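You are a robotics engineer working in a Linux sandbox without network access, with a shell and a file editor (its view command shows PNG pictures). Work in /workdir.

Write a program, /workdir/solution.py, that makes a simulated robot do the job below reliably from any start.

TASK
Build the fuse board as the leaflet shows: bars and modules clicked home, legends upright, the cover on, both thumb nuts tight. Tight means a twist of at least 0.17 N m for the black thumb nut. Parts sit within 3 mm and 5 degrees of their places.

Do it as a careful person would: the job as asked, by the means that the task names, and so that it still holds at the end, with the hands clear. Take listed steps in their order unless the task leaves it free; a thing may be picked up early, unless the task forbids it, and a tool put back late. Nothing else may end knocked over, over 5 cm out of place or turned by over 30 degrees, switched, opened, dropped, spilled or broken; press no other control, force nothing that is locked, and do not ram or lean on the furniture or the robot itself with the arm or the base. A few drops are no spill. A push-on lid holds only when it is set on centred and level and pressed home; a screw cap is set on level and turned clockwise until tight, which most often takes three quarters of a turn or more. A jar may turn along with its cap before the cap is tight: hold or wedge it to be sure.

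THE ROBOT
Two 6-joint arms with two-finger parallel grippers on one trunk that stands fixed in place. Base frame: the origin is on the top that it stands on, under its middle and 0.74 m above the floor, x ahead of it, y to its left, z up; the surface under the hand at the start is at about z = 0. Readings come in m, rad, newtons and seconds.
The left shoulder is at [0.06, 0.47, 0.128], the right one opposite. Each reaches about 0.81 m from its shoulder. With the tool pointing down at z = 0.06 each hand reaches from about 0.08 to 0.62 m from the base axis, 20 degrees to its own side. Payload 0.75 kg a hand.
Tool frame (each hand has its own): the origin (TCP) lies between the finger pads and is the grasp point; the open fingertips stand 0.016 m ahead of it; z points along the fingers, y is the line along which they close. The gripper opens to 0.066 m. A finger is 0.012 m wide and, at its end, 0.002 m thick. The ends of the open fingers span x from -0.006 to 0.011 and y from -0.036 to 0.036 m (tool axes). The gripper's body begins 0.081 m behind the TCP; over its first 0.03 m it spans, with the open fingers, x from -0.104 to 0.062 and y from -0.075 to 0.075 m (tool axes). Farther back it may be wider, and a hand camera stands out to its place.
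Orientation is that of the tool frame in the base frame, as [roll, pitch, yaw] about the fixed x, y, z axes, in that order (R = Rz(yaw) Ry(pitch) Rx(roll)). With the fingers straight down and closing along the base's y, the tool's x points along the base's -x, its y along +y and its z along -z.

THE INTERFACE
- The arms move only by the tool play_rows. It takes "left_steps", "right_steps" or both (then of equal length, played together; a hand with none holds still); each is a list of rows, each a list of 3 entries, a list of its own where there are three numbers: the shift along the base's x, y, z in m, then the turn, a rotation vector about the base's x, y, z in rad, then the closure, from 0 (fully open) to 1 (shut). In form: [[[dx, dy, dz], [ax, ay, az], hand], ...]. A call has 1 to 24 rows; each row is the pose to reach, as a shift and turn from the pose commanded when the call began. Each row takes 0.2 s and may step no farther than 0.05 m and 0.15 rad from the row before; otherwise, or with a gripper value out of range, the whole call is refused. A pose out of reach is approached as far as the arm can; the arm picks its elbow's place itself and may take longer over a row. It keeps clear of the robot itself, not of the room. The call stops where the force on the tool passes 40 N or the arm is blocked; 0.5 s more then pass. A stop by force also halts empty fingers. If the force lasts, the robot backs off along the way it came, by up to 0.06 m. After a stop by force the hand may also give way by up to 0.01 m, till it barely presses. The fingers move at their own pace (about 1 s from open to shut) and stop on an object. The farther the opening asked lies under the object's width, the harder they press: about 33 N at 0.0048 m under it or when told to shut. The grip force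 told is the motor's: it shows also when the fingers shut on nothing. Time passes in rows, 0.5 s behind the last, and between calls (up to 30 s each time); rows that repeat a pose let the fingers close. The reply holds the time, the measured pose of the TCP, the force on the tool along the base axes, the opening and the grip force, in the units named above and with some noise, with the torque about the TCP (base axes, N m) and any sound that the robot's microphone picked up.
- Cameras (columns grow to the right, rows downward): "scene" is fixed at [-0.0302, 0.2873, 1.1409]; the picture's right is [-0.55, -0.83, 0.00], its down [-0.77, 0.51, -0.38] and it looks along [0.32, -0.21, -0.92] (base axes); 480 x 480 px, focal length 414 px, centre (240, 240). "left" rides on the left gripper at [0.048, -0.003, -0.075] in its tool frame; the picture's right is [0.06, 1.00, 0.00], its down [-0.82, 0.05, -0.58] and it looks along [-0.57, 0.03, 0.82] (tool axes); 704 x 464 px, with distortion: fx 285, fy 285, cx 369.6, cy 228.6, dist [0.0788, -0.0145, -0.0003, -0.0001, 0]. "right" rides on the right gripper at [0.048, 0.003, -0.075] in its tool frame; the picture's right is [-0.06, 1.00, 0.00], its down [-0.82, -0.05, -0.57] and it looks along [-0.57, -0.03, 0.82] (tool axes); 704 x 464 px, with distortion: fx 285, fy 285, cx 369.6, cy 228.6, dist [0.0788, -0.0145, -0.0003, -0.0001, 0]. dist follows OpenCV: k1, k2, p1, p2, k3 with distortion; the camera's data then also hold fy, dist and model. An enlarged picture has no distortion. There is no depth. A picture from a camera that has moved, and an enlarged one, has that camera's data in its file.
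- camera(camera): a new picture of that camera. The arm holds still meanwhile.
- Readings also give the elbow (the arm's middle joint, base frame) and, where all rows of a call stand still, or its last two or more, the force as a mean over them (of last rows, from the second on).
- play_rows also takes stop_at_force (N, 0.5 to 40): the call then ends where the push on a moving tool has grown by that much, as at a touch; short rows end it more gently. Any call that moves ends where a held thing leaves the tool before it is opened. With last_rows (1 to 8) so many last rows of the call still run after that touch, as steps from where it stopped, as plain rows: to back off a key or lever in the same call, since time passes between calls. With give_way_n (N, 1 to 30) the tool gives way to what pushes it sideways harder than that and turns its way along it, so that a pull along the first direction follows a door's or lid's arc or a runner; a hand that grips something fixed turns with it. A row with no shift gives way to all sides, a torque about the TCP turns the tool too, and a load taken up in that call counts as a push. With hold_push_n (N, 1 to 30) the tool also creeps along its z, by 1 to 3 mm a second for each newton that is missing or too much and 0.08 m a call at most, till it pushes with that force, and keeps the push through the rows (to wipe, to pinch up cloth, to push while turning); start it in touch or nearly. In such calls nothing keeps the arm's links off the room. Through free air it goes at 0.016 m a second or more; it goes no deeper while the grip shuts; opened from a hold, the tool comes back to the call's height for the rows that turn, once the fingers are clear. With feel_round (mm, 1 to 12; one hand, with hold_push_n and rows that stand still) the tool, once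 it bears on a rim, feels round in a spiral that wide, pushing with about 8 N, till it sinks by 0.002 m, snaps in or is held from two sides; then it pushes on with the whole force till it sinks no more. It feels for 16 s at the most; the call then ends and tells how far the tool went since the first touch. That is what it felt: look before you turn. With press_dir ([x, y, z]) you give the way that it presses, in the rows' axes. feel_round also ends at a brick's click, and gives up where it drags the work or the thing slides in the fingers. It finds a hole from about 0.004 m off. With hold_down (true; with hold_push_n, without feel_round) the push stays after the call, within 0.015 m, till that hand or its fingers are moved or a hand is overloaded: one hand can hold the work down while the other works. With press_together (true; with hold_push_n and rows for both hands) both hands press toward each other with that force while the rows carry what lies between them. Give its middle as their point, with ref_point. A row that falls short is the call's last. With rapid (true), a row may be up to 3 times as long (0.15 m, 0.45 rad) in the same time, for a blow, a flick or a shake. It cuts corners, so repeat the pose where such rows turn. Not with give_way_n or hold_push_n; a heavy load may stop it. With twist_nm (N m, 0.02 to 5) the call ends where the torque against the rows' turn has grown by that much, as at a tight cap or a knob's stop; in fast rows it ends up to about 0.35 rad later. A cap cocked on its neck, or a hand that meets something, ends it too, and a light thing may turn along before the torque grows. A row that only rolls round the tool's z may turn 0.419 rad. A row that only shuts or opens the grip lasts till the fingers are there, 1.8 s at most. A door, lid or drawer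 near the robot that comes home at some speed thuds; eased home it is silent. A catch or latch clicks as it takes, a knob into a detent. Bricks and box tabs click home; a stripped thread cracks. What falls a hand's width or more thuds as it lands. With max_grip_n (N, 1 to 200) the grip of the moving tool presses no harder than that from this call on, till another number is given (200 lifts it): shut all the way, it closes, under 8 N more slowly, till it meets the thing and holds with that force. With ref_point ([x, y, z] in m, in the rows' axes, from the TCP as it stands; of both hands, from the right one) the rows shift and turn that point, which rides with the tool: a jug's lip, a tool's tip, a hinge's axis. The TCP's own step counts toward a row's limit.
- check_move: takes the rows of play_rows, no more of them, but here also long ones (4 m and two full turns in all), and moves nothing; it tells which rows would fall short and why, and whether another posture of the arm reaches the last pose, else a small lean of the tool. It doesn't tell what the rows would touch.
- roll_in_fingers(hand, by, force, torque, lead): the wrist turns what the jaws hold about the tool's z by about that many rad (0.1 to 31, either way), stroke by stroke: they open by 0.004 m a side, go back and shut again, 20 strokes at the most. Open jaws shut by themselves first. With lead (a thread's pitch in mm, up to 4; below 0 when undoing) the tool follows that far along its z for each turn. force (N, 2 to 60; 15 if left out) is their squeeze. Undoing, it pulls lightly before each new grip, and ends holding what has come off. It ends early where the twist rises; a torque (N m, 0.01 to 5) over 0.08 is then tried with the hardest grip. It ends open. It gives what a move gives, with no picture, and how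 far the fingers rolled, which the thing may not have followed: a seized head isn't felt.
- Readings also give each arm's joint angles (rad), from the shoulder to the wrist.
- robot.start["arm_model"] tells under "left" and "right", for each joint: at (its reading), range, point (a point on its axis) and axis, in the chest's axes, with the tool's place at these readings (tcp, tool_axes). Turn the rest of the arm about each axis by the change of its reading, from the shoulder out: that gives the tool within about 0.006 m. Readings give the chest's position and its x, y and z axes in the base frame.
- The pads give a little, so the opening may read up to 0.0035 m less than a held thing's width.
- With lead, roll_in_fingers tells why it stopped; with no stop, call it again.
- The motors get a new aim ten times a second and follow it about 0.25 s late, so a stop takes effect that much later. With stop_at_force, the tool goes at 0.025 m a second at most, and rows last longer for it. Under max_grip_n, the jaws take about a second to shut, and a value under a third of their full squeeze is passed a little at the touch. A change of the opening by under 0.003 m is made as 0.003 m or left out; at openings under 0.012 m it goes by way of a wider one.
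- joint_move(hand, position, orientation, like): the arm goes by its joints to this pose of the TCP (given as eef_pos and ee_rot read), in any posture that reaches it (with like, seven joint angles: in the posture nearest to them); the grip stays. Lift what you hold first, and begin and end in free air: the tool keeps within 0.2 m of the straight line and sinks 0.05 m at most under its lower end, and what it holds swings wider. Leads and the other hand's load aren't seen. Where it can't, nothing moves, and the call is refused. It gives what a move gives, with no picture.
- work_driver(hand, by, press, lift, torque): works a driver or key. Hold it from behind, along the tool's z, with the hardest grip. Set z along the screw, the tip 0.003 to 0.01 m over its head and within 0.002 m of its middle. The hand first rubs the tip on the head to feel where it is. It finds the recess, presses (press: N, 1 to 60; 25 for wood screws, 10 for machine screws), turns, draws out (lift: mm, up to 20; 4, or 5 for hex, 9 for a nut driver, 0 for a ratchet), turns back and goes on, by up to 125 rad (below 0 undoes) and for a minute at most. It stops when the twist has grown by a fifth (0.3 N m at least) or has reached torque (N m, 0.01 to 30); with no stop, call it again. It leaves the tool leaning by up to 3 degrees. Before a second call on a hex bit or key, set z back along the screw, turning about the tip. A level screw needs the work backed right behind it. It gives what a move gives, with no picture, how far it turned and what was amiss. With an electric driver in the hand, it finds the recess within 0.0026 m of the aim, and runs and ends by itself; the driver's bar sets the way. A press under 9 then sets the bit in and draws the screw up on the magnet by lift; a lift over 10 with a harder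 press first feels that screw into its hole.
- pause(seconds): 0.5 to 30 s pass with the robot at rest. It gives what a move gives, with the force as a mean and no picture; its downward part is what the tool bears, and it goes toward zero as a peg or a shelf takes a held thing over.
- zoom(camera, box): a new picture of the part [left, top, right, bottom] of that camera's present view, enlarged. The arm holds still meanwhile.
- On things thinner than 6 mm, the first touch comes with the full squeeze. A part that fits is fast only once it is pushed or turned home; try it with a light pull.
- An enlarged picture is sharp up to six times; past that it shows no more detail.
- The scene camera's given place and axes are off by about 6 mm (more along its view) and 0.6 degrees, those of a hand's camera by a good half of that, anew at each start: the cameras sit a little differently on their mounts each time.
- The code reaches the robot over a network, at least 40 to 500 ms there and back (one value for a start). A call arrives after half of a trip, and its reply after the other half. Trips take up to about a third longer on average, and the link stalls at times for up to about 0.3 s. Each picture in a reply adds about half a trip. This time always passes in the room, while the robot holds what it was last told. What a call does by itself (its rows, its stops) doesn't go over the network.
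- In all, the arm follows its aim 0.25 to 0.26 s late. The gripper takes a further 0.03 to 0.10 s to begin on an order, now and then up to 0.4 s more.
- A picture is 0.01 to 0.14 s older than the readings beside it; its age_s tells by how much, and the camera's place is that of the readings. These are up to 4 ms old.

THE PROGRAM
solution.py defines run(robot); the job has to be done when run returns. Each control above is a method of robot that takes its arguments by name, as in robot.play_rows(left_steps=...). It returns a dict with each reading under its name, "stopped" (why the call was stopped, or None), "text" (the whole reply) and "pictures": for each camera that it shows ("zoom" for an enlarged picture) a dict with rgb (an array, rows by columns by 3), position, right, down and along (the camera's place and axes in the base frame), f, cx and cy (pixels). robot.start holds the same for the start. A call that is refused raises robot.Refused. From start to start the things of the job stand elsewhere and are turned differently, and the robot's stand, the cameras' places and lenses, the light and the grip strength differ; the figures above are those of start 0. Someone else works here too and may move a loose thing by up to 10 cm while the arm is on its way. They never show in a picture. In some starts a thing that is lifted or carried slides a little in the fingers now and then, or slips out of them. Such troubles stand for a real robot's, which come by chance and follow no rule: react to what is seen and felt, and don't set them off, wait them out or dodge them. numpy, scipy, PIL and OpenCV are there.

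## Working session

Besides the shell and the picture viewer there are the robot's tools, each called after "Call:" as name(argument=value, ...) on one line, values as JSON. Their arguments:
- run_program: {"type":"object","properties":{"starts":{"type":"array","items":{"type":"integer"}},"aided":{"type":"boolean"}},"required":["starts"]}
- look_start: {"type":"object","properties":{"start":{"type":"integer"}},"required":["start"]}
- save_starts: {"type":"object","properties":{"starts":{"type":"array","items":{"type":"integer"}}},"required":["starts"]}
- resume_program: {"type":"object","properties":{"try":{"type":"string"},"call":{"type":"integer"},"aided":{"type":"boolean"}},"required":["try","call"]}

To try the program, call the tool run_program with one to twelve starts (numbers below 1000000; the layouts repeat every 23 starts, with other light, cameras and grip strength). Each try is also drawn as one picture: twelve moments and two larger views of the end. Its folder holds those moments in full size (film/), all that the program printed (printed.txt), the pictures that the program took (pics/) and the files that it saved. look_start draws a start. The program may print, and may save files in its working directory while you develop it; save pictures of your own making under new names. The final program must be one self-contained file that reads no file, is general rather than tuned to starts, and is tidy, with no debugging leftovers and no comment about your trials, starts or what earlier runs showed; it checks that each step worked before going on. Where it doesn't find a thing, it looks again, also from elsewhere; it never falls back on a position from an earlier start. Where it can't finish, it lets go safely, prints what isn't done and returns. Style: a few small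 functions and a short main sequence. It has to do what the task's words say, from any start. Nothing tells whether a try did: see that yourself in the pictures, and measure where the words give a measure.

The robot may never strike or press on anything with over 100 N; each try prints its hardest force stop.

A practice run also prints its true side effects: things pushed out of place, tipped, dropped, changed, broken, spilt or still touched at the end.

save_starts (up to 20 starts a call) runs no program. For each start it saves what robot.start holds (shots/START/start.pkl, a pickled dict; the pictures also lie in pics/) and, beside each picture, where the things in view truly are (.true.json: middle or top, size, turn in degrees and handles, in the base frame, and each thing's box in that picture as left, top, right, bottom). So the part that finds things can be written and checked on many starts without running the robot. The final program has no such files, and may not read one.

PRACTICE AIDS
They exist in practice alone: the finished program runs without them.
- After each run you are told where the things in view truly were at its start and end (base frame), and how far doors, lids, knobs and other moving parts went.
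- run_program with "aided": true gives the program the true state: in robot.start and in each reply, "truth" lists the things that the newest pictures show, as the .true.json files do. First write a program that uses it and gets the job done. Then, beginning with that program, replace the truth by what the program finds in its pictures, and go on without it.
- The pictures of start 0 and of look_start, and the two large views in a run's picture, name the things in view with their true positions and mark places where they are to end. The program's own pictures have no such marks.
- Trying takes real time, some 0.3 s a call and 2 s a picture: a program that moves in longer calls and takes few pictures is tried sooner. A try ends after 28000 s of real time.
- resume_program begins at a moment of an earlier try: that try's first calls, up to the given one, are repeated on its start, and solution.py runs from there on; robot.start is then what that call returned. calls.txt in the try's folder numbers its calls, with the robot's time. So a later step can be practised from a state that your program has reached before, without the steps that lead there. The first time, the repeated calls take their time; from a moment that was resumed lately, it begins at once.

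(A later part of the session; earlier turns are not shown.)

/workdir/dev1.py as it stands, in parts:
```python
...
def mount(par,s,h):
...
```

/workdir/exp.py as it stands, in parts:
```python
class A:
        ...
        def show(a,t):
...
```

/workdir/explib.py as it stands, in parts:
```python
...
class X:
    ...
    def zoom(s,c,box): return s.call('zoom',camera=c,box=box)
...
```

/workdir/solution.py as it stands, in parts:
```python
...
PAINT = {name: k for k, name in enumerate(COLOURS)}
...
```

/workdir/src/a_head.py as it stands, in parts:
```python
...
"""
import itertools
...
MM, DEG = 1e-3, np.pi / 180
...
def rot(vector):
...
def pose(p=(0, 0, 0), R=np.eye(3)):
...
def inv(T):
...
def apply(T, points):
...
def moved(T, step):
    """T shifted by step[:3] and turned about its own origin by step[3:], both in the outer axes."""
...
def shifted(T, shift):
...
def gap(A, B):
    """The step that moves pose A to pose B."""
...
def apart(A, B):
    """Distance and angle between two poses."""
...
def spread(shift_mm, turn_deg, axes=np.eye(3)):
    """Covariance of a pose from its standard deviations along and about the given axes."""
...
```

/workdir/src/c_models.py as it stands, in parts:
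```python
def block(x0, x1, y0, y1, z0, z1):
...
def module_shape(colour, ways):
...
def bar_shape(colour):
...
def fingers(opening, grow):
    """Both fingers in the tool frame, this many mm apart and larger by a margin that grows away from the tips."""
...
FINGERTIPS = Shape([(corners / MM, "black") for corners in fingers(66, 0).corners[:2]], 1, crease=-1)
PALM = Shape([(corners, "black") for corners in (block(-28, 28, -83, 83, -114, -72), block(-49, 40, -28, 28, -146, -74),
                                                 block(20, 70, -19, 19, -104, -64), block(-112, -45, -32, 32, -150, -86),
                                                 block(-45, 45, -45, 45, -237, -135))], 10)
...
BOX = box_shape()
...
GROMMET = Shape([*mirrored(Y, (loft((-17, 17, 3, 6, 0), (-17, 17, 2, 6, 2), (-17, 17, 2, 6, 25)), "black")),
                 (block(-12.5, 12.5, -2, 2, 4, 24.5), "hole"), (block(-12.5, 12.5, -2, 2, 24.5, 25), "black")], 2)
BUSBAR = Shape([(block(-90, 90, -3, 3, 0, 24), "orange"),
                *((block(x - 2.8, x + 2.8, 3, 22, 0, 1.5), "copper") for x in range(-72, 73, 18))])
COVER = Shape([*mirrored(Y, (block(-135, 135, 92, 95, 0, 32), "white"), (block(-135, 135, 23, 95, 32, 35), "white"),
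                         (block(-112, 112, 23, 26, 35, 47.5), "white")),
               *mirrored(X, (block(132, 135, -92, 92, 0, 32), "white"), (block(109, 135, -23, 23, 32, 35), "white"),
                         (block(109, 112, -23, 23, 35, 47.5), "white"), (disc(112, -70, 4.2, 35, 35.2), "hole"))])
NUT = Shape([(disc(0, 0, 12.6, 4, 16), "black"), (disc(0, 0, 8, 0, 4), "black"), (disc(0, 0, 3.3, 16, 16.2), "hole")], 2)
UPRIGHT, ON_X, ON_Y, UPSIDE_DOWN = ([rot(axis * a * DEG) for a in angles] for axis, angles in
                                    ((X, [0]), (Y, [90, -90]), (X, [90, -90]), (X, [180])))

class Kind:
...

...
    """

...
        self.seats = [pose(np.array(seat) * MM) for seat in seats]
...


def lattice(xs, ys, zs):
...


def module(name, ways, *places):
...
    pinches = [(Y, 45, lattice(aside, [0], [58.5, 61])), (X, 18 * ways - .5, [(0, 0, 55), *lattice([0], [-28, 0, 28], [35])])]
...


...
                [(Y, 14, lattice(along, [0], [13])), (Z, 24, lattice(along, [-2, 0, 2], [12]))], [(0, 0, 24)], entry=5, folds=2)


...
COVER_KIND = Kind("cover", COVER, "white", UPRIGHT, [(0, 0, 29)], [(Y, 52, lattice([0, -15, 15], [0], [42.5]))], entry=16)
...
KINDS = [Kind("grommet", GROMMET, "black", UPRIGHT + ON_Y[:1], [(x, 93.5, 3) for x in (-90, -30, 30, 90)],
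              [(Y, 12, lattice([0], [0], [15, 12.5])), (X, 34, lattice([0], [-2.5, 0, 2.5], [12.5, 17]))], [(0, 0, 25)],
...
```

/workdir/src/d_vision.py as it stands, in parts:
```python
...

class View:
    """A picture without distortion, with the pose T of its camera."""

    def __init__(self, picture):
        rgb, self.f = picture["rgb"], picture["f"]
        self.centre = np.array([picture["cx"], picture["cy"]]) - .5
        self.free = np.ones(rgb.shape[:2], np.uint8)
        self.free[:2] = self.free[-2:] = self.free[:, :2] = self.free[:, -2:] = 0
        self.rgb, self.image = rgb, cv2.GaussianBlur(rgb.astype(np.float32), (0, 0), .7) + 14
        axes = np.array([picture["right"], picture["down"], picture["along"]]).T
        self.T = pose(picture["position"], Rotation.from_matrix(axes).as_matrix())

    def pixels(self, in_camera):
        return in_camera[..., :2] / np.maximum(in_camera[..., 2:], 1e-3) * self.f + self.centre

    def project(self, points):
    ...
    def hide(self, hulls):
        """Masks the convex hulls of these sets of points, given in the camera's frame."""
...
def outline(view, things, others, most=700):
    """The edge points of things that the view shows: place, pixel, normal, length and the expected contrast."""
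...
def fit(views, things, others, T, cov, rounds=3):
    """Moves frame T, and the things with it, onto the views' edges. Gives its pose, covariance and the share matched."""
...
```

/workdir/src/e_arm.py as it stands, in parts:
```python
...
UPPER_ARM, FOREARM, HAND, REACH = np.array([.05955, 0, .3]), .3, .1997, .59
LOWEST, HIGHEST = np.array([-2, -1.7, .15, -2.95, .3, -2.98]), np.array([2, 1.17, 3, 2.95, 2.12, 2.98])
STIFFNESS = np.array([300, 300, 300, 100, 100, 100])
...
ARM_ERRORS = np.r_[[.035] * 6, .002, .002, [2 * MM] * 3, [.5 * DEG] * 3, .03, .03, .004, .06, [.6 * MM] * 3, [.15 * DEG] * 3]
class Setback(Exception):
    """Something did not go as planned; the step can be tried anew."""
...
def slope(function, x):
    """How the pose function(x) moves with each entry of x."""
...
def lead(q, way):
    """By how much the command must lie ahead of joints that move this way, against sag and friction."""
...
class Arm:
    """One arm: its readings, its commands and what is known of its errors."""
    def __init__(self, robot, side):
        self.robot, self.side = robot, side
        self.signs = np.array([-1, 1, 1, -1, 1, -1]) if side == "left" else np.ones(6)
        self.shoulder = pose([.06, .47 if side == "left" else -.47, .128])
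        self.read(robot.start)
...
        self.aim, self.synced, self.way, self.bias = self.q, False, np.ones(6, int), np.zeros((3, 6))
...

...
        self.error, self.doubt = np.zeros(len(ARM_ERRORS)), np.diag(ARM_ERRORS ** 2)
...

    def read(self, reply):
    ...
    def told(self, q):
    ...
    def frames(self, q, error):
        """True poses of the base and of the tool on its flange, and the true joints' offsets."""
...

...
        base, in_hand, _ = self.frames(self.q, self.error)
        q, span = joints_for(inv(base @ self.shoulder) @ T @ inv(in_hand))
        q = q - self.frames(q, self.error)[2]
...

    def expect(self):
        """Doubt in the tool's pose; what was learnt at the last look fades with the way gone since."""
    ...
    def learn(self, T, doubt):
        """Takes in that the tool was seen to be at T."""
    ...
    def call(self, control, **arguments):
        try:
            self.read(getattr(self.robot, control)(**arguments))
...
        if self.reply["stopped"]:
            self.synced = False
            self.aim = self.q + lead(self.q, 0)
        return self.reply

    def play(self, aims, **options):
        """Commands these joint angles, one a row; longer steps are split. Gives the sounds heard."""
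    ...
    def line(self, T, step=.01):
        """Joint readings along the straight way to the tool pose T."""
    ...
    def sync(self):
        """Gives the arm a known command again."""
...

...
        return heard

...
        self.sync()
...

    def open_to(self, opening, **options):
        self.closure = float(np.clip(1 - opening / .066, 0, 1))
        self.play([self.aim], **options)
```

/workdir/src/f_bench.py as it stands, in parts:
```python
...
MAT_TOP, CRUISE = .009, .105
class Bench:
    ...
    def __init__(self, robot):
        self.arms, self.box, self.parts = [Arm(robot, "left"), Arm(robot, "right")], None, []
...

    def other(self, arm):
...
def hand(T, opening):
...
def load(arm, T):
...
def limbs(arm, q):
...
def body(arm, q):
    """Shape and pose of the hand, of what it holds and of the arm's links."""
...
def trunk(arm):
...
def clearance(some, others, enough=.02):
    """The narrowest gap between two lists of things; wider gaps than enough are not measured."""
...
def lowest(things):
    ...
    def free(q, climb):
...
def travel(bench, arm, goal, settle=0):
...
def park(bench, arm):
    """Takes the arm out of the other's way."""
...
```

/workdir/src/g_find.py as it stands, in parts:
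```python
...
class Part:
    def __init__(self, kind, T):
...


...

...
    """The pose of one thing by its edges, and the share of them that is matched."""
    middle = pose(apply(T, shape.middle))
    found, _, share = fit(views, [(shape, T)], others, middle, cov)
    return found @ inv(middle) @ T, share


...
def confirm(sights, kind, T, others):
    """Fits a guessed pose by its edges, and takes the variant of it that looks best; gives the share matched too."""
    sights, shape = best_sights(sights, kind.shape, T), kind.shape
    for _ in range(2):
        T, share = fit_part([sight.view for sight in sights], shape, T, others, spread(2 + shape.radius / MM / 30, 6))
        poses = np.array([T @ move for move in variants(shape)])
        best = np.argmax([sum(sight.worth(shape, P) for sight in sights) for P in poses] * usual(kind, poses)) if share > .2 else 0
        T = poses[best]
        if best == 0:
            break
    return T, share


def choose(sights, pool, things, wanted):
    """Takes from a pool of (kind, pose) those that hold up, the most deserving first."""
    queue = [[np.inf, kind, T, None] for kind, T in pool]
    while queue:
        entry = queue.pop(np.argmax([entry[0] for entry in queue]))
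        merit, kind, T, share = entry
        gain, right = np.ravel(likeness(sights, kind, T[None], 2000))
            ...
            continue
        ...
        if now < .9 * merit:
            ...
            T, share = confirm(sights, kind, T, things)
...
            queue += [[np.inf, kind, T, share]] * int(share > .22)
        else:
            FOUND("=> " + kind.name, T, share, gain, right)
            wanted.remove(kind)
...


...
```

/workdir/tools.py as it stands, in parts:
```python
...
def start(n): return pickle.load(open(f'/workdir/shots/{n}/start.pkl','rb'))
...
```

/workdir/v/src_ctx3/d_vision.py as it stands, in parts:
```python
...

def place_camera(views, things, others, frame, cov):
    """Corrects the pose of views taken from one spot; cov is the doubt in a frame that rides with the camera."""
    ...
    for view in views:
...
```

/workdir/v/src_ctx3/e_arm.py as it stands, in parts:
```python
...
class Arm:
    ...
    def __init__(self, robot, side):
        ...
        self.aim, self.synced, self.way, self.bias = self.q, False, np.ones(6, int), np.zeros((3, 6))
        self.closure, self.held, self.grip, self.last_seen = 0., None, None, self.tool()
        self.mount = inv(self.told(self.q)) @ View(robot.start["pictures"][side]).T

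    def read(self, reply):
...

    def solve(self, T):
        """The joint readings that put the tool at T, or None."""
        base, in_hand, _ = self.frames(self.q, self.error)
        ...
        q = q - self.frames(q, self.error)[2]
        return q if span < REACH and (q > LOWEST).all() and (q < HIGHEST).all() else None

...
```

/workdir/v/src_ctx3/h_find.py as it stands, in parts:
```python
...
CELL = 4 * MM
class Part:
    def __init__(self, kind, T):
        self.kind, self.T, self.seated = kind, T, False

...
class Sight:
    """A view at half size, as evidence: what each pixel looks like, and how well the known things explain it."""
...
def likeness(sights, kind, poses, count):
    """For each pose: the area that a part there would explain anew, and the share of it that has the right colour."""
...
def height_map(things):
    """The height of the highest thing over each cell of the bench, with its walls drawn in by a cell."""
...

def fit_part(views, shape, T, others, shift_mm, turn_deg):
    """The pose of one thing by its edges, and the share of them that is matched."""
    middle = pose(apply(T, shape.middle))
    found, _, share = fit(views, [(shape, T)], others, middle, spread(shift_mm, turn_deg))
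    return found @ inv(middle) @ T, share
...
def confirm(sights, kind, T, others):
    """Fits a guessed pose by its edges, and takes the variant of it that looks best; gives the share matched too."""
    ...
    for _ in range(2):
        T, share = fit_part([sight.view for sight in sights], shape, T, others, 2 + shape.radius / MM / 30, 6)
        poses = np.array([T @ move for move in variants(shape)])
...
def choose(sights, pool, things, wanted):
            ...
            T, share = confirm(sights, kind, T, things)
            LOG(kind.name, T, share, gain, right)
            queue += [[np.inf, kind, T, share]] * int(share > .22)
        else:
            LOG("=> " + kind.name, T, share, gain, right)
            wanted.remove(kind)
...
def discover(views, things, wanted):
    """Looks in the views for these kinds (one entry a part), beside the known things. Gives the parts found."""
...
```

```bash
cd /workdir && cp -r src v/src_ctx3 && python - <<'E'
p='src/c_models.py'; s=open(p).read()
a=s.index('class Kind:')
s=s[:a]+'''class Kind:
    """A kind of part; lengths are given in mm.

    key: its telling colour; rests: the ways it likes to lie; seats: its places in the box;
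    pinches: the axis, width and points of each way to hold it; buttons: where a fingertip presses it home;
    entry: how far over its seat it first touches; slant: how far aside it keeps on the way there, by height;
    folds: how often it looks the same in a full turn.
    """

    def __init__(self, name, shape, key, rests, seats=(), pinches=(), buttons=(), entry=0, slant=0, folds=1):
        self.name, self.shape, self.key, self.rests, self.pinches = name, shape, PAINT[key], rests, pinches
        self.seats = [pose(np.array(seat) * MM) for seat in seats]
        self.buttons, self.entry, self.way_in, self.folds = np.array(buttons) * MM, entry * MM, Z + slant * X, folds


def points(xs, ys, zs):
    return list(itertools.product(xs, ys, zs))


def module(name, ways, *places):
    colour, aside = name.split()[0].replace("white", "shell"), (0, -3.5 * ways, 3.5 * ways)
    pinches = [(Y, 45, points(aside, [0], [58.5, 61])), (X, 18 * ways - .5, [(0, 0, 55), *points([0], [-28, 0, 28], [35])])]
    return Kind(name, module_shape(colour, ways), colour, UPRIGHT + ON_X, [(x, 0, 9) for x in places], pinches,
                [(0, 4, 68)], entry=6, slant=.06, folds=1 + (colour == "grey"))


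def bar(name, place):
    colour, along = name.split()[0], (0, -12, 12, -28, 28)
    return Kind(name, bar_shape(colour), colour, UPRIGHT + ON_Y[:1], [(place, 61, 3)],
                [(Y, 14, points(along, [0], [13])), (Z, 24, points(along, [-2, 0, 2], [12]))], [(0, 0, 24)], entry=5, folds=2)


BOX_KIND = Kind("box", BOX, "white", UPRIGHT)
COVER_KIND = Kind("cover", COVER, "white", UPRIGHT, [(0, 0, 29)], [(Y, 52, points([0, -15, 15], [0], [42.5]))], entry=16)
NUT_KIND = Kind("thumb nut", NUT, "black", UPRIGHT, [(-112, -70, 64), (112, -70, 64)],
                [(rot(Z * a * DEG) @ X, 25, [(0, 0, 10)]) for a in range(0, 180, 30)], entry=10, folds=12)
KINDS = [Kind("grommet", GROMMET, "black", UPRIGHT + ON_Y[:1], [(x, 93.5, 3) for x in (-90, -30, 30, 90)],
              [(Y, 12, points([0], [0], [15, 12.5])), (X, 34, points([0], [-2.5, 0, 2.5], [12.5, 17]))], [(0, 0, 25)],
              entry=26, folds=2),
         bar("blue neutral bar", -58), bar("green earth bar", 58),
         Kind("busbar", BUSBAR, "orange", UPRIGHT + ON_Y, [(0, -52, 3)],
              [(Y, 6, points([0, -20, 20], [0], [14])), (Z, 24, points([-9, 9, -27, 27, -45, 45], [-3, 0], [12]))],
              [(-75, 0, 24), (75, 0, 24)], entry=12),
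         module("red main switch", 2, -90), module("white trip switch", 2, -54), module("black breaker", 1, -27),
         module("purple breaker", 1, -9, 9), module("yellow breaker", 1, 27), module("blue breaker", 1, 45, 63),
         module("green breaker", 1, 81), module("grey blank", 1, 99), COVER_KIND, NUT_KIND]
'''
s=s.replace('def points(','def lattice(').replace('points(aside','lattice(aside').replace('*points([','*lattice([').replace('points(along','lattice(along').replace(', points([',', lattice([')
open(p,'w').write(s)

p='src/d_vision.py'; s=open(p).read()
a=s.index('class View:'); b=s.index('        self.free[:2] =')
s=s[:a]+'''class View:
    """A picture without distortion, with the pose T of its camera."""

    def __init__(self, picture):
        rgb, self.f = picture["rgb"], picture["f"]
        self.centre = np.array([picture["cx"], picture["cy"]]) - .5
        self.free = np.ones(rgb.shape[:2], np.uint8)
'''+s[b:]
a=s.index('def place_camera')
s=s[:a].rstrip()+'\n'
open(p,'w').write(s)

p='src/e_arm.py'; s=open(p).read()
s=s.replace('''        self.error, self.doubt = np.zeros(len(ARM_ERRORS)), np.diag(ARM_ERRORS ** 2)
        self.read(robot.start)
''','''        self.read(robot.start)
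        self.eye = View(robot.start["pictures"][side])
''')
s=s.replace('''        self.closure, self.held, self.grip, self.last_seen = 0., None, None, self.tool()
        self.mount = inv(self.told(self.q)) @ View(robot.start["pictures"][side]).T
''','''        self.closure, self.held, self.grip = 0., None, None
        self.given_mount = inv(self.told(self.q)) @ self.eye.T
        self.forget()

    def forget(self):
        self.error, self.doubt = np.zeros(len(ARM_ERRORS)), np.diag(ARM_ERRORS ** 2)
        self.mount, self.mount_doubt, self.last_seen = self.given_mount, spread(3, .01), self.tool()
''')
s=s.replace('''    def solve(self, T):
        """The joint readings that put the tool at T, or None."""''','''    def solve(self, T, margin=0):
        """The joint readings that put the tool at T, or None where they come within the margin of their limits."""''')
s=s.replace('''return q if span < REACH and (q > LOWEST).all() and (q < HIGHEST).all() else None''','''return q if span < REACH - margin / 8 and (q > LOWEST + margin).all() and (q < HIGHEST - margin).all() else None''')
s=s.replace('''        self.read(getattr(self.robot, control)(**arguments))
''','''        try:
            self.read(getattr(self.robot, control)(**arguments))
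        except self.robot.Refused as refusal:
            raise Setback(f"refused: {refusal}")
        CALL(self, control, arguments)
''')
s=s.replace('''    def open_to(self''','''    def push(self, T, newtons):
        """Presses down toward the tool pose T with about this force and no pull sideways. Gives the sounds heard."""
        q = self.line(T)[-1]
        rest = q + lead(q, 0)
        full = q + lead(q, self.way) - slope(self.told, q)[2] * newtons / STIFFNESS
        heard = self.play([self.aim + (full - self.aim) * min(k / 6, 1) for k in range(1, 9)])
        self.relax()
        return heard

    def relax(self):
        self.sync()
        self.play([self.q + lead(self.q, 0)])

    def open_to(self''').replace("        rest = q + lead(q, 0)\n","")
open(p,'w').write(s)

p='src/h_find.py'; s=open(p).read()
s=s.replace('''            LOG(kind.name, T, share, gain, right)''','''            FOUND(kind.name, T, share, gain, right)''').replace('LOG("=> "','FOUND("=> "')
s=s.replace('''def fit_part(views, shape, T, others, shift_mm, turn_deg):''','''def fit_part(views, shape, T, others, cov):''').replace('others, middle, spread(shift_mm, turn_deg))','others, middle, cov)').replace('others, 2 + shape.radius / MM / 30, 6)','others, spread(2 + shape.radius / MM / 30, 6))')
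open(p,'w').write(s)
E
git mv 2>/dev/null; mv src/g_look.py v/g_look_old.py; mv src/h_find.py src/g_find.py
cat > src/h_look.py <<'E'


# ---------------------------------------------------------------- looking

SIGHT_LINE = rot(-Y * 13 * DEG)


def snap(arm, points=None):
    """An enlarged picture of the points, or of all the space before the fingers; its pose is in the tool frame."""
    size = np.array(arm.eye.free.shape[::-1])
    uv = np.array([[150, 0], [590, 0]]) if points is None else arm.eye.pixels(apply(inv(arm.tool() @ arm.mount), points))
    low, high = uv.min(0).clip(0, size), uv.max(0).clip(0, size)
    half = size / 2 * np.clip(max((high - low + 40) / size), .3, .75)
    middle = np.clip((low + high) / 2, half, size - half)
    view = View(arm.robot.zoom(camera=arm.side, box=np.r_[middle - half, middle + half].astype(int).tolist())["pictures"]["zoom"])
    view.T = arm.mount
    return view


def place_view(bench, arm, view):
    """Gives the view its pose on the bench, and masks the robot in it."""
    other, view.T = bench.other(arm), arm.tool() @ arm.mount
    robot = [(fingers(round(arm.opening / MM), 1.2), arm.tool()), *hand(other.tool(), other.opening),
             *limbs(other, other.q), *trunk(arm)]
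    view.hide(apply(inv(view.T) @ T, corners) for shape, T in robot for corners in shape.corners)
    return view


def calibrate(bench, arm, view):
    """Corrects the view's pose, and the arm's errors, by where the box is seen; gives the share of it that matched."""
    doubt, (box, *others) = arm.expect(), bench.things()
    others += [thing for a in bench.arms for thing in load(a, a.tool())]
    if outline(place_view(bench, arm, view), [box], others)[5].sum() < 800:
        return 0
    T = arm.tool()
    found, doubt, share = fit([view], [box], others, T, doubt)
    LOG("cal", arm.side, share, gap(found, T) / U)
    if share > .3:
        arm.learn(T @ inv(found) @ T, doubt)
        view.T = arm.tool() @ arm.mount
    return share


def look(bench, arm, points=None):
    view = snap(arm, points)
    calibrate(bench, arm, view)
    return view


def find_camera(arm, view):
    """Puts the camera where the open fingertips in its picture say that it sits on the hand."""
    T, doubt, share = fit([view], [(FINGERTIPS, np.eye(4))], [], np.eye(4), arm.mount_doubt, rounds=4)
    LOG("mount", share, T[:3, 3] / MM)
    if share > .25:
        arm.mount, arm.mount_doubt = inv(T) @ arm.mount, doubt + spread(.2, .01)


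def viewpoint(bench, arm, point, distance, slant=(0, 0), rolls=range(-180, 180, 20)):
    """Joint readings at which the camera sees the point from this far, slanted from above as near as it can be."""
    found, toward = [], (arm.shoulder[:3, 3] - point) * [1, 1, 0]
    for lean, roll in itertools.product((0, .15, .3, .5, .8), rolls):
        back = np.r_[slant, 1] + lean * toward / np.linalg.norm(toward)
        back /= np.linalg.norm(back)
        R = rot(np.cross(Z, back) / np.sinc(np.arccos(back[2]) / np.pi)) @ rot(Z * roll * DEG) @ rot(Y * np.pi) @ SIGHT_LINE.T
        q = arm.solve(pose(point + distance * back - R @ arm.mount[:3, 3], R))
        if q is not None:
            found.append((6 * lean + abs(q - arm.q).max(), q))
    for _, q in sorted(found, key=lambda f: f[0]):
        things = body(arm, q)
        if min(clearance(things, bench.things()), clearance(things[:-2], trunk(arm))) > .019:
            return q
    raise Setback(f"the {arm.side} arm finds no place to look from")


def look_from(bench, arm, *where):
    travel(bench, arm, viewpoint(bench, arm, *where))
    return snap(arm)


def align(bench, arm, point):
    """Seeks the box about this point, and calibrates the arm and its camera against it. Tells whether that held up."""
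    arm.forget()
    view, side = look_from(bench, arm, point, .38, (0, 0), (-15, 0, 15)), np.sign(arm.shoulder[1, 3])
    find_camera(arm, view)
    boxes = [part.T for part in discover([place_view(bench, arm, view)], [], [BOX_KIND, COVER_KIND]) if part.kind is BOX_KIND]
    if not boxes:
        return False
    if bench.box is None:
        bench.box = pose([*boxes[0][:2, 3], MAT_TOP], rot(Z * np.arctan2(*boxes[0][1::-1, 0])))
    arm.learn(bench.box @ inv(boxes[0]) @ arm.tool(), spread(2, .5))
    calibrate(bench, arm, view)
    for slant, roll in (((-.3, .3 * side), -90), ((.1, .3 * side), -150), ((-.4, 0), 30)):
        view = look_from(bench, arm, bench.box[:3, 3], .24, slant, side * roll + np.array([-20, 0, 20]))
        find_camera(arm, view)
        SHOW("align", view, bench, calibrate(bench, arm, view))
        if calibrate(bench, arm, view) < .38:
            return False
    return True


def find_box(bench):
    """Calibrates both arms against the box, and centres the bench's frame on the robot."""
    for arm in bench.arms:
        park(bench, bench.other(arm))
        for x, y in ((.32, .03), (.3, -.06), (.3, .12), (.25, 0), (.38, 0)):
            if arm is bench.arms[0]:
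                bench.box = None
            if align(bench, arm, np.array([x, y, 0])):
                break
        else:
            raise Setback("the box is not found")
        if arm is bench.arms[0]:
            arm.error[16], height = 0, arm.error[16]
            bench.box = inv(arm.frames(arm.q, arm.error)[0]) @ bench.box
            arm.error[14:18] = 0, 0, height, 0


def search(bench, views):
    """Adds the missing parts that these views show."""
    missing = [kind for kind in KINDS for _ in range(len(kind.seats) - sum(part.kind is kind for part in bench.parts))]
    bench.parts += discover(views, bench.things(), missing)
    SHOW("search", views, bench)


def survey(bench, slant=(0, 0)):
    """Looks over the whole bench for the missing parts."""
    views = []
    for arm in bench.arms[::-1]:
        park(bench, bench.other(arm))
        for x, y in ((.47, .1), (.32, .12), (.17, .14), (.17, .33), (.32, .38), (.47, .38)):
            views.append(look_from(bench, arm, np.array([x, y * np.sign(arm.shoulder[1, 3]), .02]), .36, slant, (-15, 0, 15)))
            calibrate(bench, arm, views[-1])
    search(bench, views)


def nearest_arm(bench, point):
    arm = bench.arms[int(point[1] < 0)]
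    park(bench, bench.other(arm))
    return arm


def search_about(bench, point):
    """Looks from three sides for the missing parts near a point."""
    arm, views = nearest_arm(bench, point), []
    for slant in ((-.3, 0), (.1, .3), (.1, -.3)):
        views.append(look_from(bench, arm, point, .3, slant))
        calibrate(bench, arm, views[-1])
    search(bench, views)


def locate(bench, kind, seat):
    """The loose part of this kind that lies best; one that is missing is sought where it was last, then all over."""
    searches = [lambda: search_about(bench, bench.lost_at)] * (bench.lost_at is not None)
    searches += [lambda slant=slant: survey(bench, slant) for slant in ((-.15, .15), (.1, -.2))]
    if bench.lost_at is not None:
        searches.pop(0)()
        bench.lost_at = None
    while not any(part.kind is kind and not part.seated for part in bench.parts):
        if not searches:
            raise Setback(f"no {kind.name} is to be seen")
        searches.pop(0)()
    return min((part for part in bench.parts if part.kind is kind and not part.seated),
               key=lambda part: part.misses - part.T[2, 2] + apart(part.T, seat)[0])


def lose(bench, part, why):
    bench.parts.remove(part)
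    bench.lost_at = apply(part.T, part.kind.shape.middle) * [1, 1, 0] + .02 * Z
    raise Setback(f"the {part.kind.name} {why}")


def levelled(shape, T):
    """The pose, made level if it nearly is."""
    up = np.round(T[2, :3])
    tilt = np.cross(T[:3, :3] @ up, Z)
    if np.linalg.norm(up) > 1 or np.linalg.norm(tilt) > 4 * DEG:
        return T
    return moved(T @ pose(shape.middle), np.r_[0, 0, 0, tilt]) @ pose(-shape.middle)


def see_part(bench, arm, part):
    """Measures a part that the hand is about to take."""
    shape, others = part.kind.shape, bench.things([part])
    around = apply(part.T, shape.middle) + block(-1, 1, -1, 1, 0, 0) * (shape.radius + .01)
    view = look(bench, arm, around)
    sights = [Sight(view, others)]
    T, share = confirm(sights, part.kind, part.T, others)
    right = likeness(sights, part.kind, T[None], 2000)[1][0]
    SHOW("part", view, [(shape, T)], others, part.kind.name, share, right, gap(part.T, T) / U)
    if share < .22 or right < .4:
        lose(bench, part, "is not where it was")
    part.T = T


def see_load(bench, arm):
    """Measures where the hand is, and how its part lies in it."""
    part, shape = arm.held, arm.held.kind.shape
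    T = arm.tool() @ inv(arm.grip)
    view = look(bench, arm)
    T = arm.tool() @ inv(arm.grip)
    for size in (1, 4):
        cov = spread([1.5 * size, .4, 1.5 * size], [1, 2.5 * size, 1], arm.tool())
        part.T, share = fit_part([view], shape, T, bench.things(), cov)
        SHOW("load", view, [(shape, part.T), (BOX, bench.box)], bench.things()[1:], part.kind.name, share, gap(inv(arm.grip), inv(arm.tool()) @ part.T) / U)
        if share > .33:
            arm.grip = inv(part.T) @ arm.tool()
            return
    raise Setback(f"the {part.kind.name} is not seen in the hand")
E
python - <<'E'
p='/workdir/src/g_find.py'; s=open(p).read()
s=s.replace("self.kind, self.T, self.seated = kind, T, False","self.kind, self.T, self.seated, self.misses = kind, T, False, 0")
open(p,'w').write(s)
p='/workdir/src/f_bench.py'; s=open(p).read()
s=s.replace('''[Arm(robot, "left"), Arm(robot, "right")], None, []
''','''[Arm(robot, "left"), Arm(robot, "right")], None, []
        self.lost_at = None
''')
open(p,'w').write(s)
E
cat > src/i_plan.py <<'E'


# ---------------------------------------------------------------- planning

PAD = np.array([4, 0, 10]) * MM
Grasp = namedtuple("Grasp", "G width cost")
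Pick = namedtuple("Pick", "arm grasp opening")


@lru_cache(None)
def grasps(kind):
    """The ways to hold a kind: the tool's pose in the part's frame, the width between the pads, and how poor it is."""
    found, pad = [], PAD * [kind is not NUT_KIND, 1, 1]
    for rank, (axis, width, points) in enumerate(kind.pinches):
        for point, angle, y in itertools.product(np.array(points) * MM, range(0, 360, 10), (axis, -axis)):
            z = rot(axis * angle * DEG) @ (X if axis[2] else Z)
            R = np.array([np.cross(y, z), y, z]).T
            G = pose(point - R @ pad, R)
            if clearance(hand(G, (width + 4) * MM), [(kind.shape, np.eye(4))], MM) > .5 * MM:
                found.append(Grasp(G, width * MM, 15 * np.linalg.norm(point - np.array(points[0]) * MM)))
    return found


def lean(T):
    """The angle by which the tool points away from straight down."""
    return np.arccos(np.clip(-T[2, 2], -1, 1))


def strain(arm, T):
    """How near to its limits the arm is at this tool pose."""
    q = arm.solve(T, .08)
    return np.inf if q is None else .3 * (((2 * q - LOWEST - HIGHEST) / (HIGHEST - LOWEST)) ** 4).sum()


def passable(arm, poses, opening, things, margin):
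    """Whether the arm can take these tool poses with its fingers this far from the things, and the rest farther."""
    for T in poses:
        q = arm.solve(T, .08)
        if (q is None or clearance(hand(T, opening)[:1], things, margin) < margin
                or clearance([(PALM, T), *limbs(arm, q)], things, .006) < .006 or clearance([(PALM, T)], trunk(arm)) < .02):
            return False
    return True


def hovers(T, opening):
    """The high and the low pose from which the hand looks before it grasps at T."""
    low = T @ pose(-.028 * Z)
    return shifted(low, Z * max(.02, CRUISE - lowest(hand(low, opening)))), low


def pick_opening(bench, arm, part, grasp, T):
    """How wide the hand opens to take the part at pose T by this grasp, or None if it cannot."""
    tool, things = T @ grasp.G, bench.things([part])
    for more, margin in ((.018, .003), (.012, .002), (.007, .001)):
        opening = min(.066, max(.015, grasp.width + more))
        high, low = hovers(tool, opening)
        way = [tool, tool @ pose(-.012 * Z), low, shifted(low, .02 * Z), high, shifted(tool, .015 * Z), shifted(tool, .04 * Z)]
        if passable(arm, way, opening, things, margin):
            return opening


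def picks(bench, part, T, extra):
    """The ways to take the part from pose T, best first; extra(arm, grasp) is what each costs later on."""
    options = [(arm, grasp) for grasp in grasps(part.kind) if lean(T @ grasp.G) < 50 * DEG for arm in bench.arms]
    costs = [grasp.cost + lean(T @ grasp.G) + strain(arm, T @ grasp.G) for arm, grasp in options]
    costs = [cost if cost == np.inf else cost + extra(*option) for cost, option in zip(costs, options)]
    for k in np.argsort(costs)[:np.isfinite(costs).sum()]:
        opening = pick_opening(bench, options[k][0], part, options[k][1], T)
        if opening:
            yield Pick(*options[k], opening)


def over(bench, kind, target, height):
    """The part's pose at this height on its way to the target."""
    return shifted(target, bench.box[:3, :3] @ kind.way_in * height)


def release_opening(grasp):
    return max(.014, grasp.width + .005)


def targets(arm, kind, grasp, seat):
    """The part's right poses at the seat that the grasp may serve, each with its cost, best first."""
    if lean(grasp.G) > (1 if kind is NUT_KIND else 31) * DEG:
        return []
    poses = [seat @ pose(R=rot(Z * 2 * np.pi * k / kind.folds)) for k in range(kind.folds)]
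    costs = [1.5 * lean(grasp.G) + strain(arm, T @ grasp.G) for T in poses]
    return [(costs[k], poses[k]) for k in np.argsort(costs) if costs[k] < np.inf]


def insertion(bench, arm, part, grasp, seat):
    """The pose at the seat to which the arm can bring the part by this grasp, or None."""
    things = bench.things([part])
    for _, target in targets(arm, part.kind, grasp, seat):
        way = [over(bench, part.kind, target, height) @ grasp.G for height in (0, .01, .03, CRUISE - target[2, 3])]
        if all(passable(arm, way, opening, things, MM) for opening in (grasp.width - .003, release_opening(grasp))):
            return target


def directly(bench, part, T, seat):
    """A way to take the part from pose T straight to its seat, or None."""
    def later(arm, grasp):
        return min((cost for cost, _ in targets(arm, part.kind, grasp, seat)), default=np.inf)

    for pick in picks(bench, part, T, later):
        target = insertion(bench, pick.arm, part, pick.grasp, seat)
        if target is not None:
            return pick, target


def free_spots(bench, part, most=12):
    """Points of the mat with room for the part: the roomiest, and those near it, first."""
    bare = abs(height_map(bench.things([part])) - bench.box[2, 3]) < 2 * MM
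    room = cv2.distanceTransform(bare.astype(np.uint8), cv2.DIST_L2, 5).ravel() * CELL
    spots = np.c_[np.mgrid[0:.7:CELL, -.7:.7:CELL].reshape(2, -1).T, np.full(len(room), bench.box[2, 3])]
    merit = room.clip(0, max(.06, part.kind.shape.radius)) - .05 * np.linalg.norm(spots - part.T[:3, 3], axis=1)
    merit[room < min(part.kind.shape.radius, .025)] = -np.inf
    for _ in range(most):
        if merit.max() > -np.inf:
            yield spots[merit.argmax()]
            merit[np.linalg.norm(spots - spots[merit.argmax()], axis=1) < .04] = -np.inf


def resting_places(bench, arm, part, grasp, rests, spots):
    """Poses on the mat, in one of these rests, at which the arm can leave the part that it holds by this grasp."""
    shape, things = part.kind.shape, bench.things([part])
    rests = [R for R in rests if lean(pose(R=R) @ grasp.G) < 62 * DEG]
    for R, spot in itertools.product(rests, spots):
        poses = [pose(spot - (shape.frame @ R.T)[:, 2].min() * Z, rot(Z * yaw * DEG) @ R) @ pose(R.T @ (R @ -shape.middle * [1, 1, 0]))
                 for yaw in range(0, 360, 30)]
        for T in sorted(poses, key=lambda T: strain(arm, T @ grasp.G)):
            tool = T @ grasp.G
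            way = [tool, shifted(tool, .03 * Z), shifted(tool, CRUISE * Z), tool @ pose(-.03 * Z)]
            if (passable(arm, way, grasp.width + .012, things, .002)
                    and clearance([(shape, T)], things[:1] + things[3:]) > .008):
                yield T


def by_the_mat(bench, part, seat):
    """A way to set the part down so that it can then be taken straight to its seat, or None."""
    def later(arm, grasp):
        return 1.2 * lean(grasp.G) if lean(grasp.G) < 62 * DEG else np.inf

    spots = list(free_spots(bench, part))
    for pick in itertools.islice(picks(bench, part, part.T, later), 12):
        for T in itertools.islice(resting_places(bench, pick.arm, part, pick.grasp, UPRIGHT, spots), 12):
            if directly(bench, part, T, seat):
                return pick, T


def meeting(bench, part, give, take):
    """A pose in the air at which the part can pass from one hand to the other, or None."""
    a, b = give.grasp.G[:3, 2], take.grasp.G[:3, 2]
    across, down = (v / np.linalg.norm(v) for v in (a - b, a + b))
    way = -Y * np.sign(give.arm.shoulder[1, 3])
    R = np.array([way, -Z, np.cross(way, -Z)]).T @ np.array([across, down, np.cross(across, down)])
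    middle = (give.grasp.G[:3, 3] + take.grasp.G[:3, 3]) / 2
    poses = [pose([x, y, z], rot(Z * yaw) @ rot(Y * tip) @ R) @ pose(-middle)
             for x, y, z, yaw, tip in itertools.product((.25, .33), (-.04, .04), (.17, .23), (0, -.4, .4), (0, -.4, .4))]
    for T in sorted(poses, key=lambda T: sum(strain(pick.arm, T @ pick.grasp.G) for pick in (give, take))):
        if all(passable(pick.arm, [T @ pick.grasp.G @ pose(-back * Z) for back in (0, .07)], pick.opening,
                        bench.things([part]), .015) for pick in (give, take)):
            return T


def by_hands(bench, part, seat):
    """A way to pass the part to the hand that seats it, or None."""
    takes = {arm: [(grasp, target) for grasp in sorted(grasps(part.kind), key=lambda g: g.cost + 1.5 * lean(g.G))
                   for target in [insertion(bench, arm, part, grasp, seat)] if target is not None] for arm in bench.arms}
    for least in (.02, .012, .006):
        for give in itertools.islice(picks(bench, part, part.T, lambda arm, grasp: -grasp.cost), 60):
            for grasp, target in takes[bench.other(give.arm)]:
                take = Pick(bench.other(give.arm), grasp, grasp.width + .016)
                hands = (hand(pick.grasp.G, pick.opening) for pick in (give, take))
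                if give.grasp.G[:3, 2] @ grasp.G[:3, 2] < .5 and clearance(*hands, least) >= least:
                    T = meeting(bench, part, give, take)
                    if T is not None:
                        return give, take, T, target
E
sed -i 's/^import itertools$/import itertools\nfrom collections import namedtuple/' src/a_head.py
```

```text
(no output)
```

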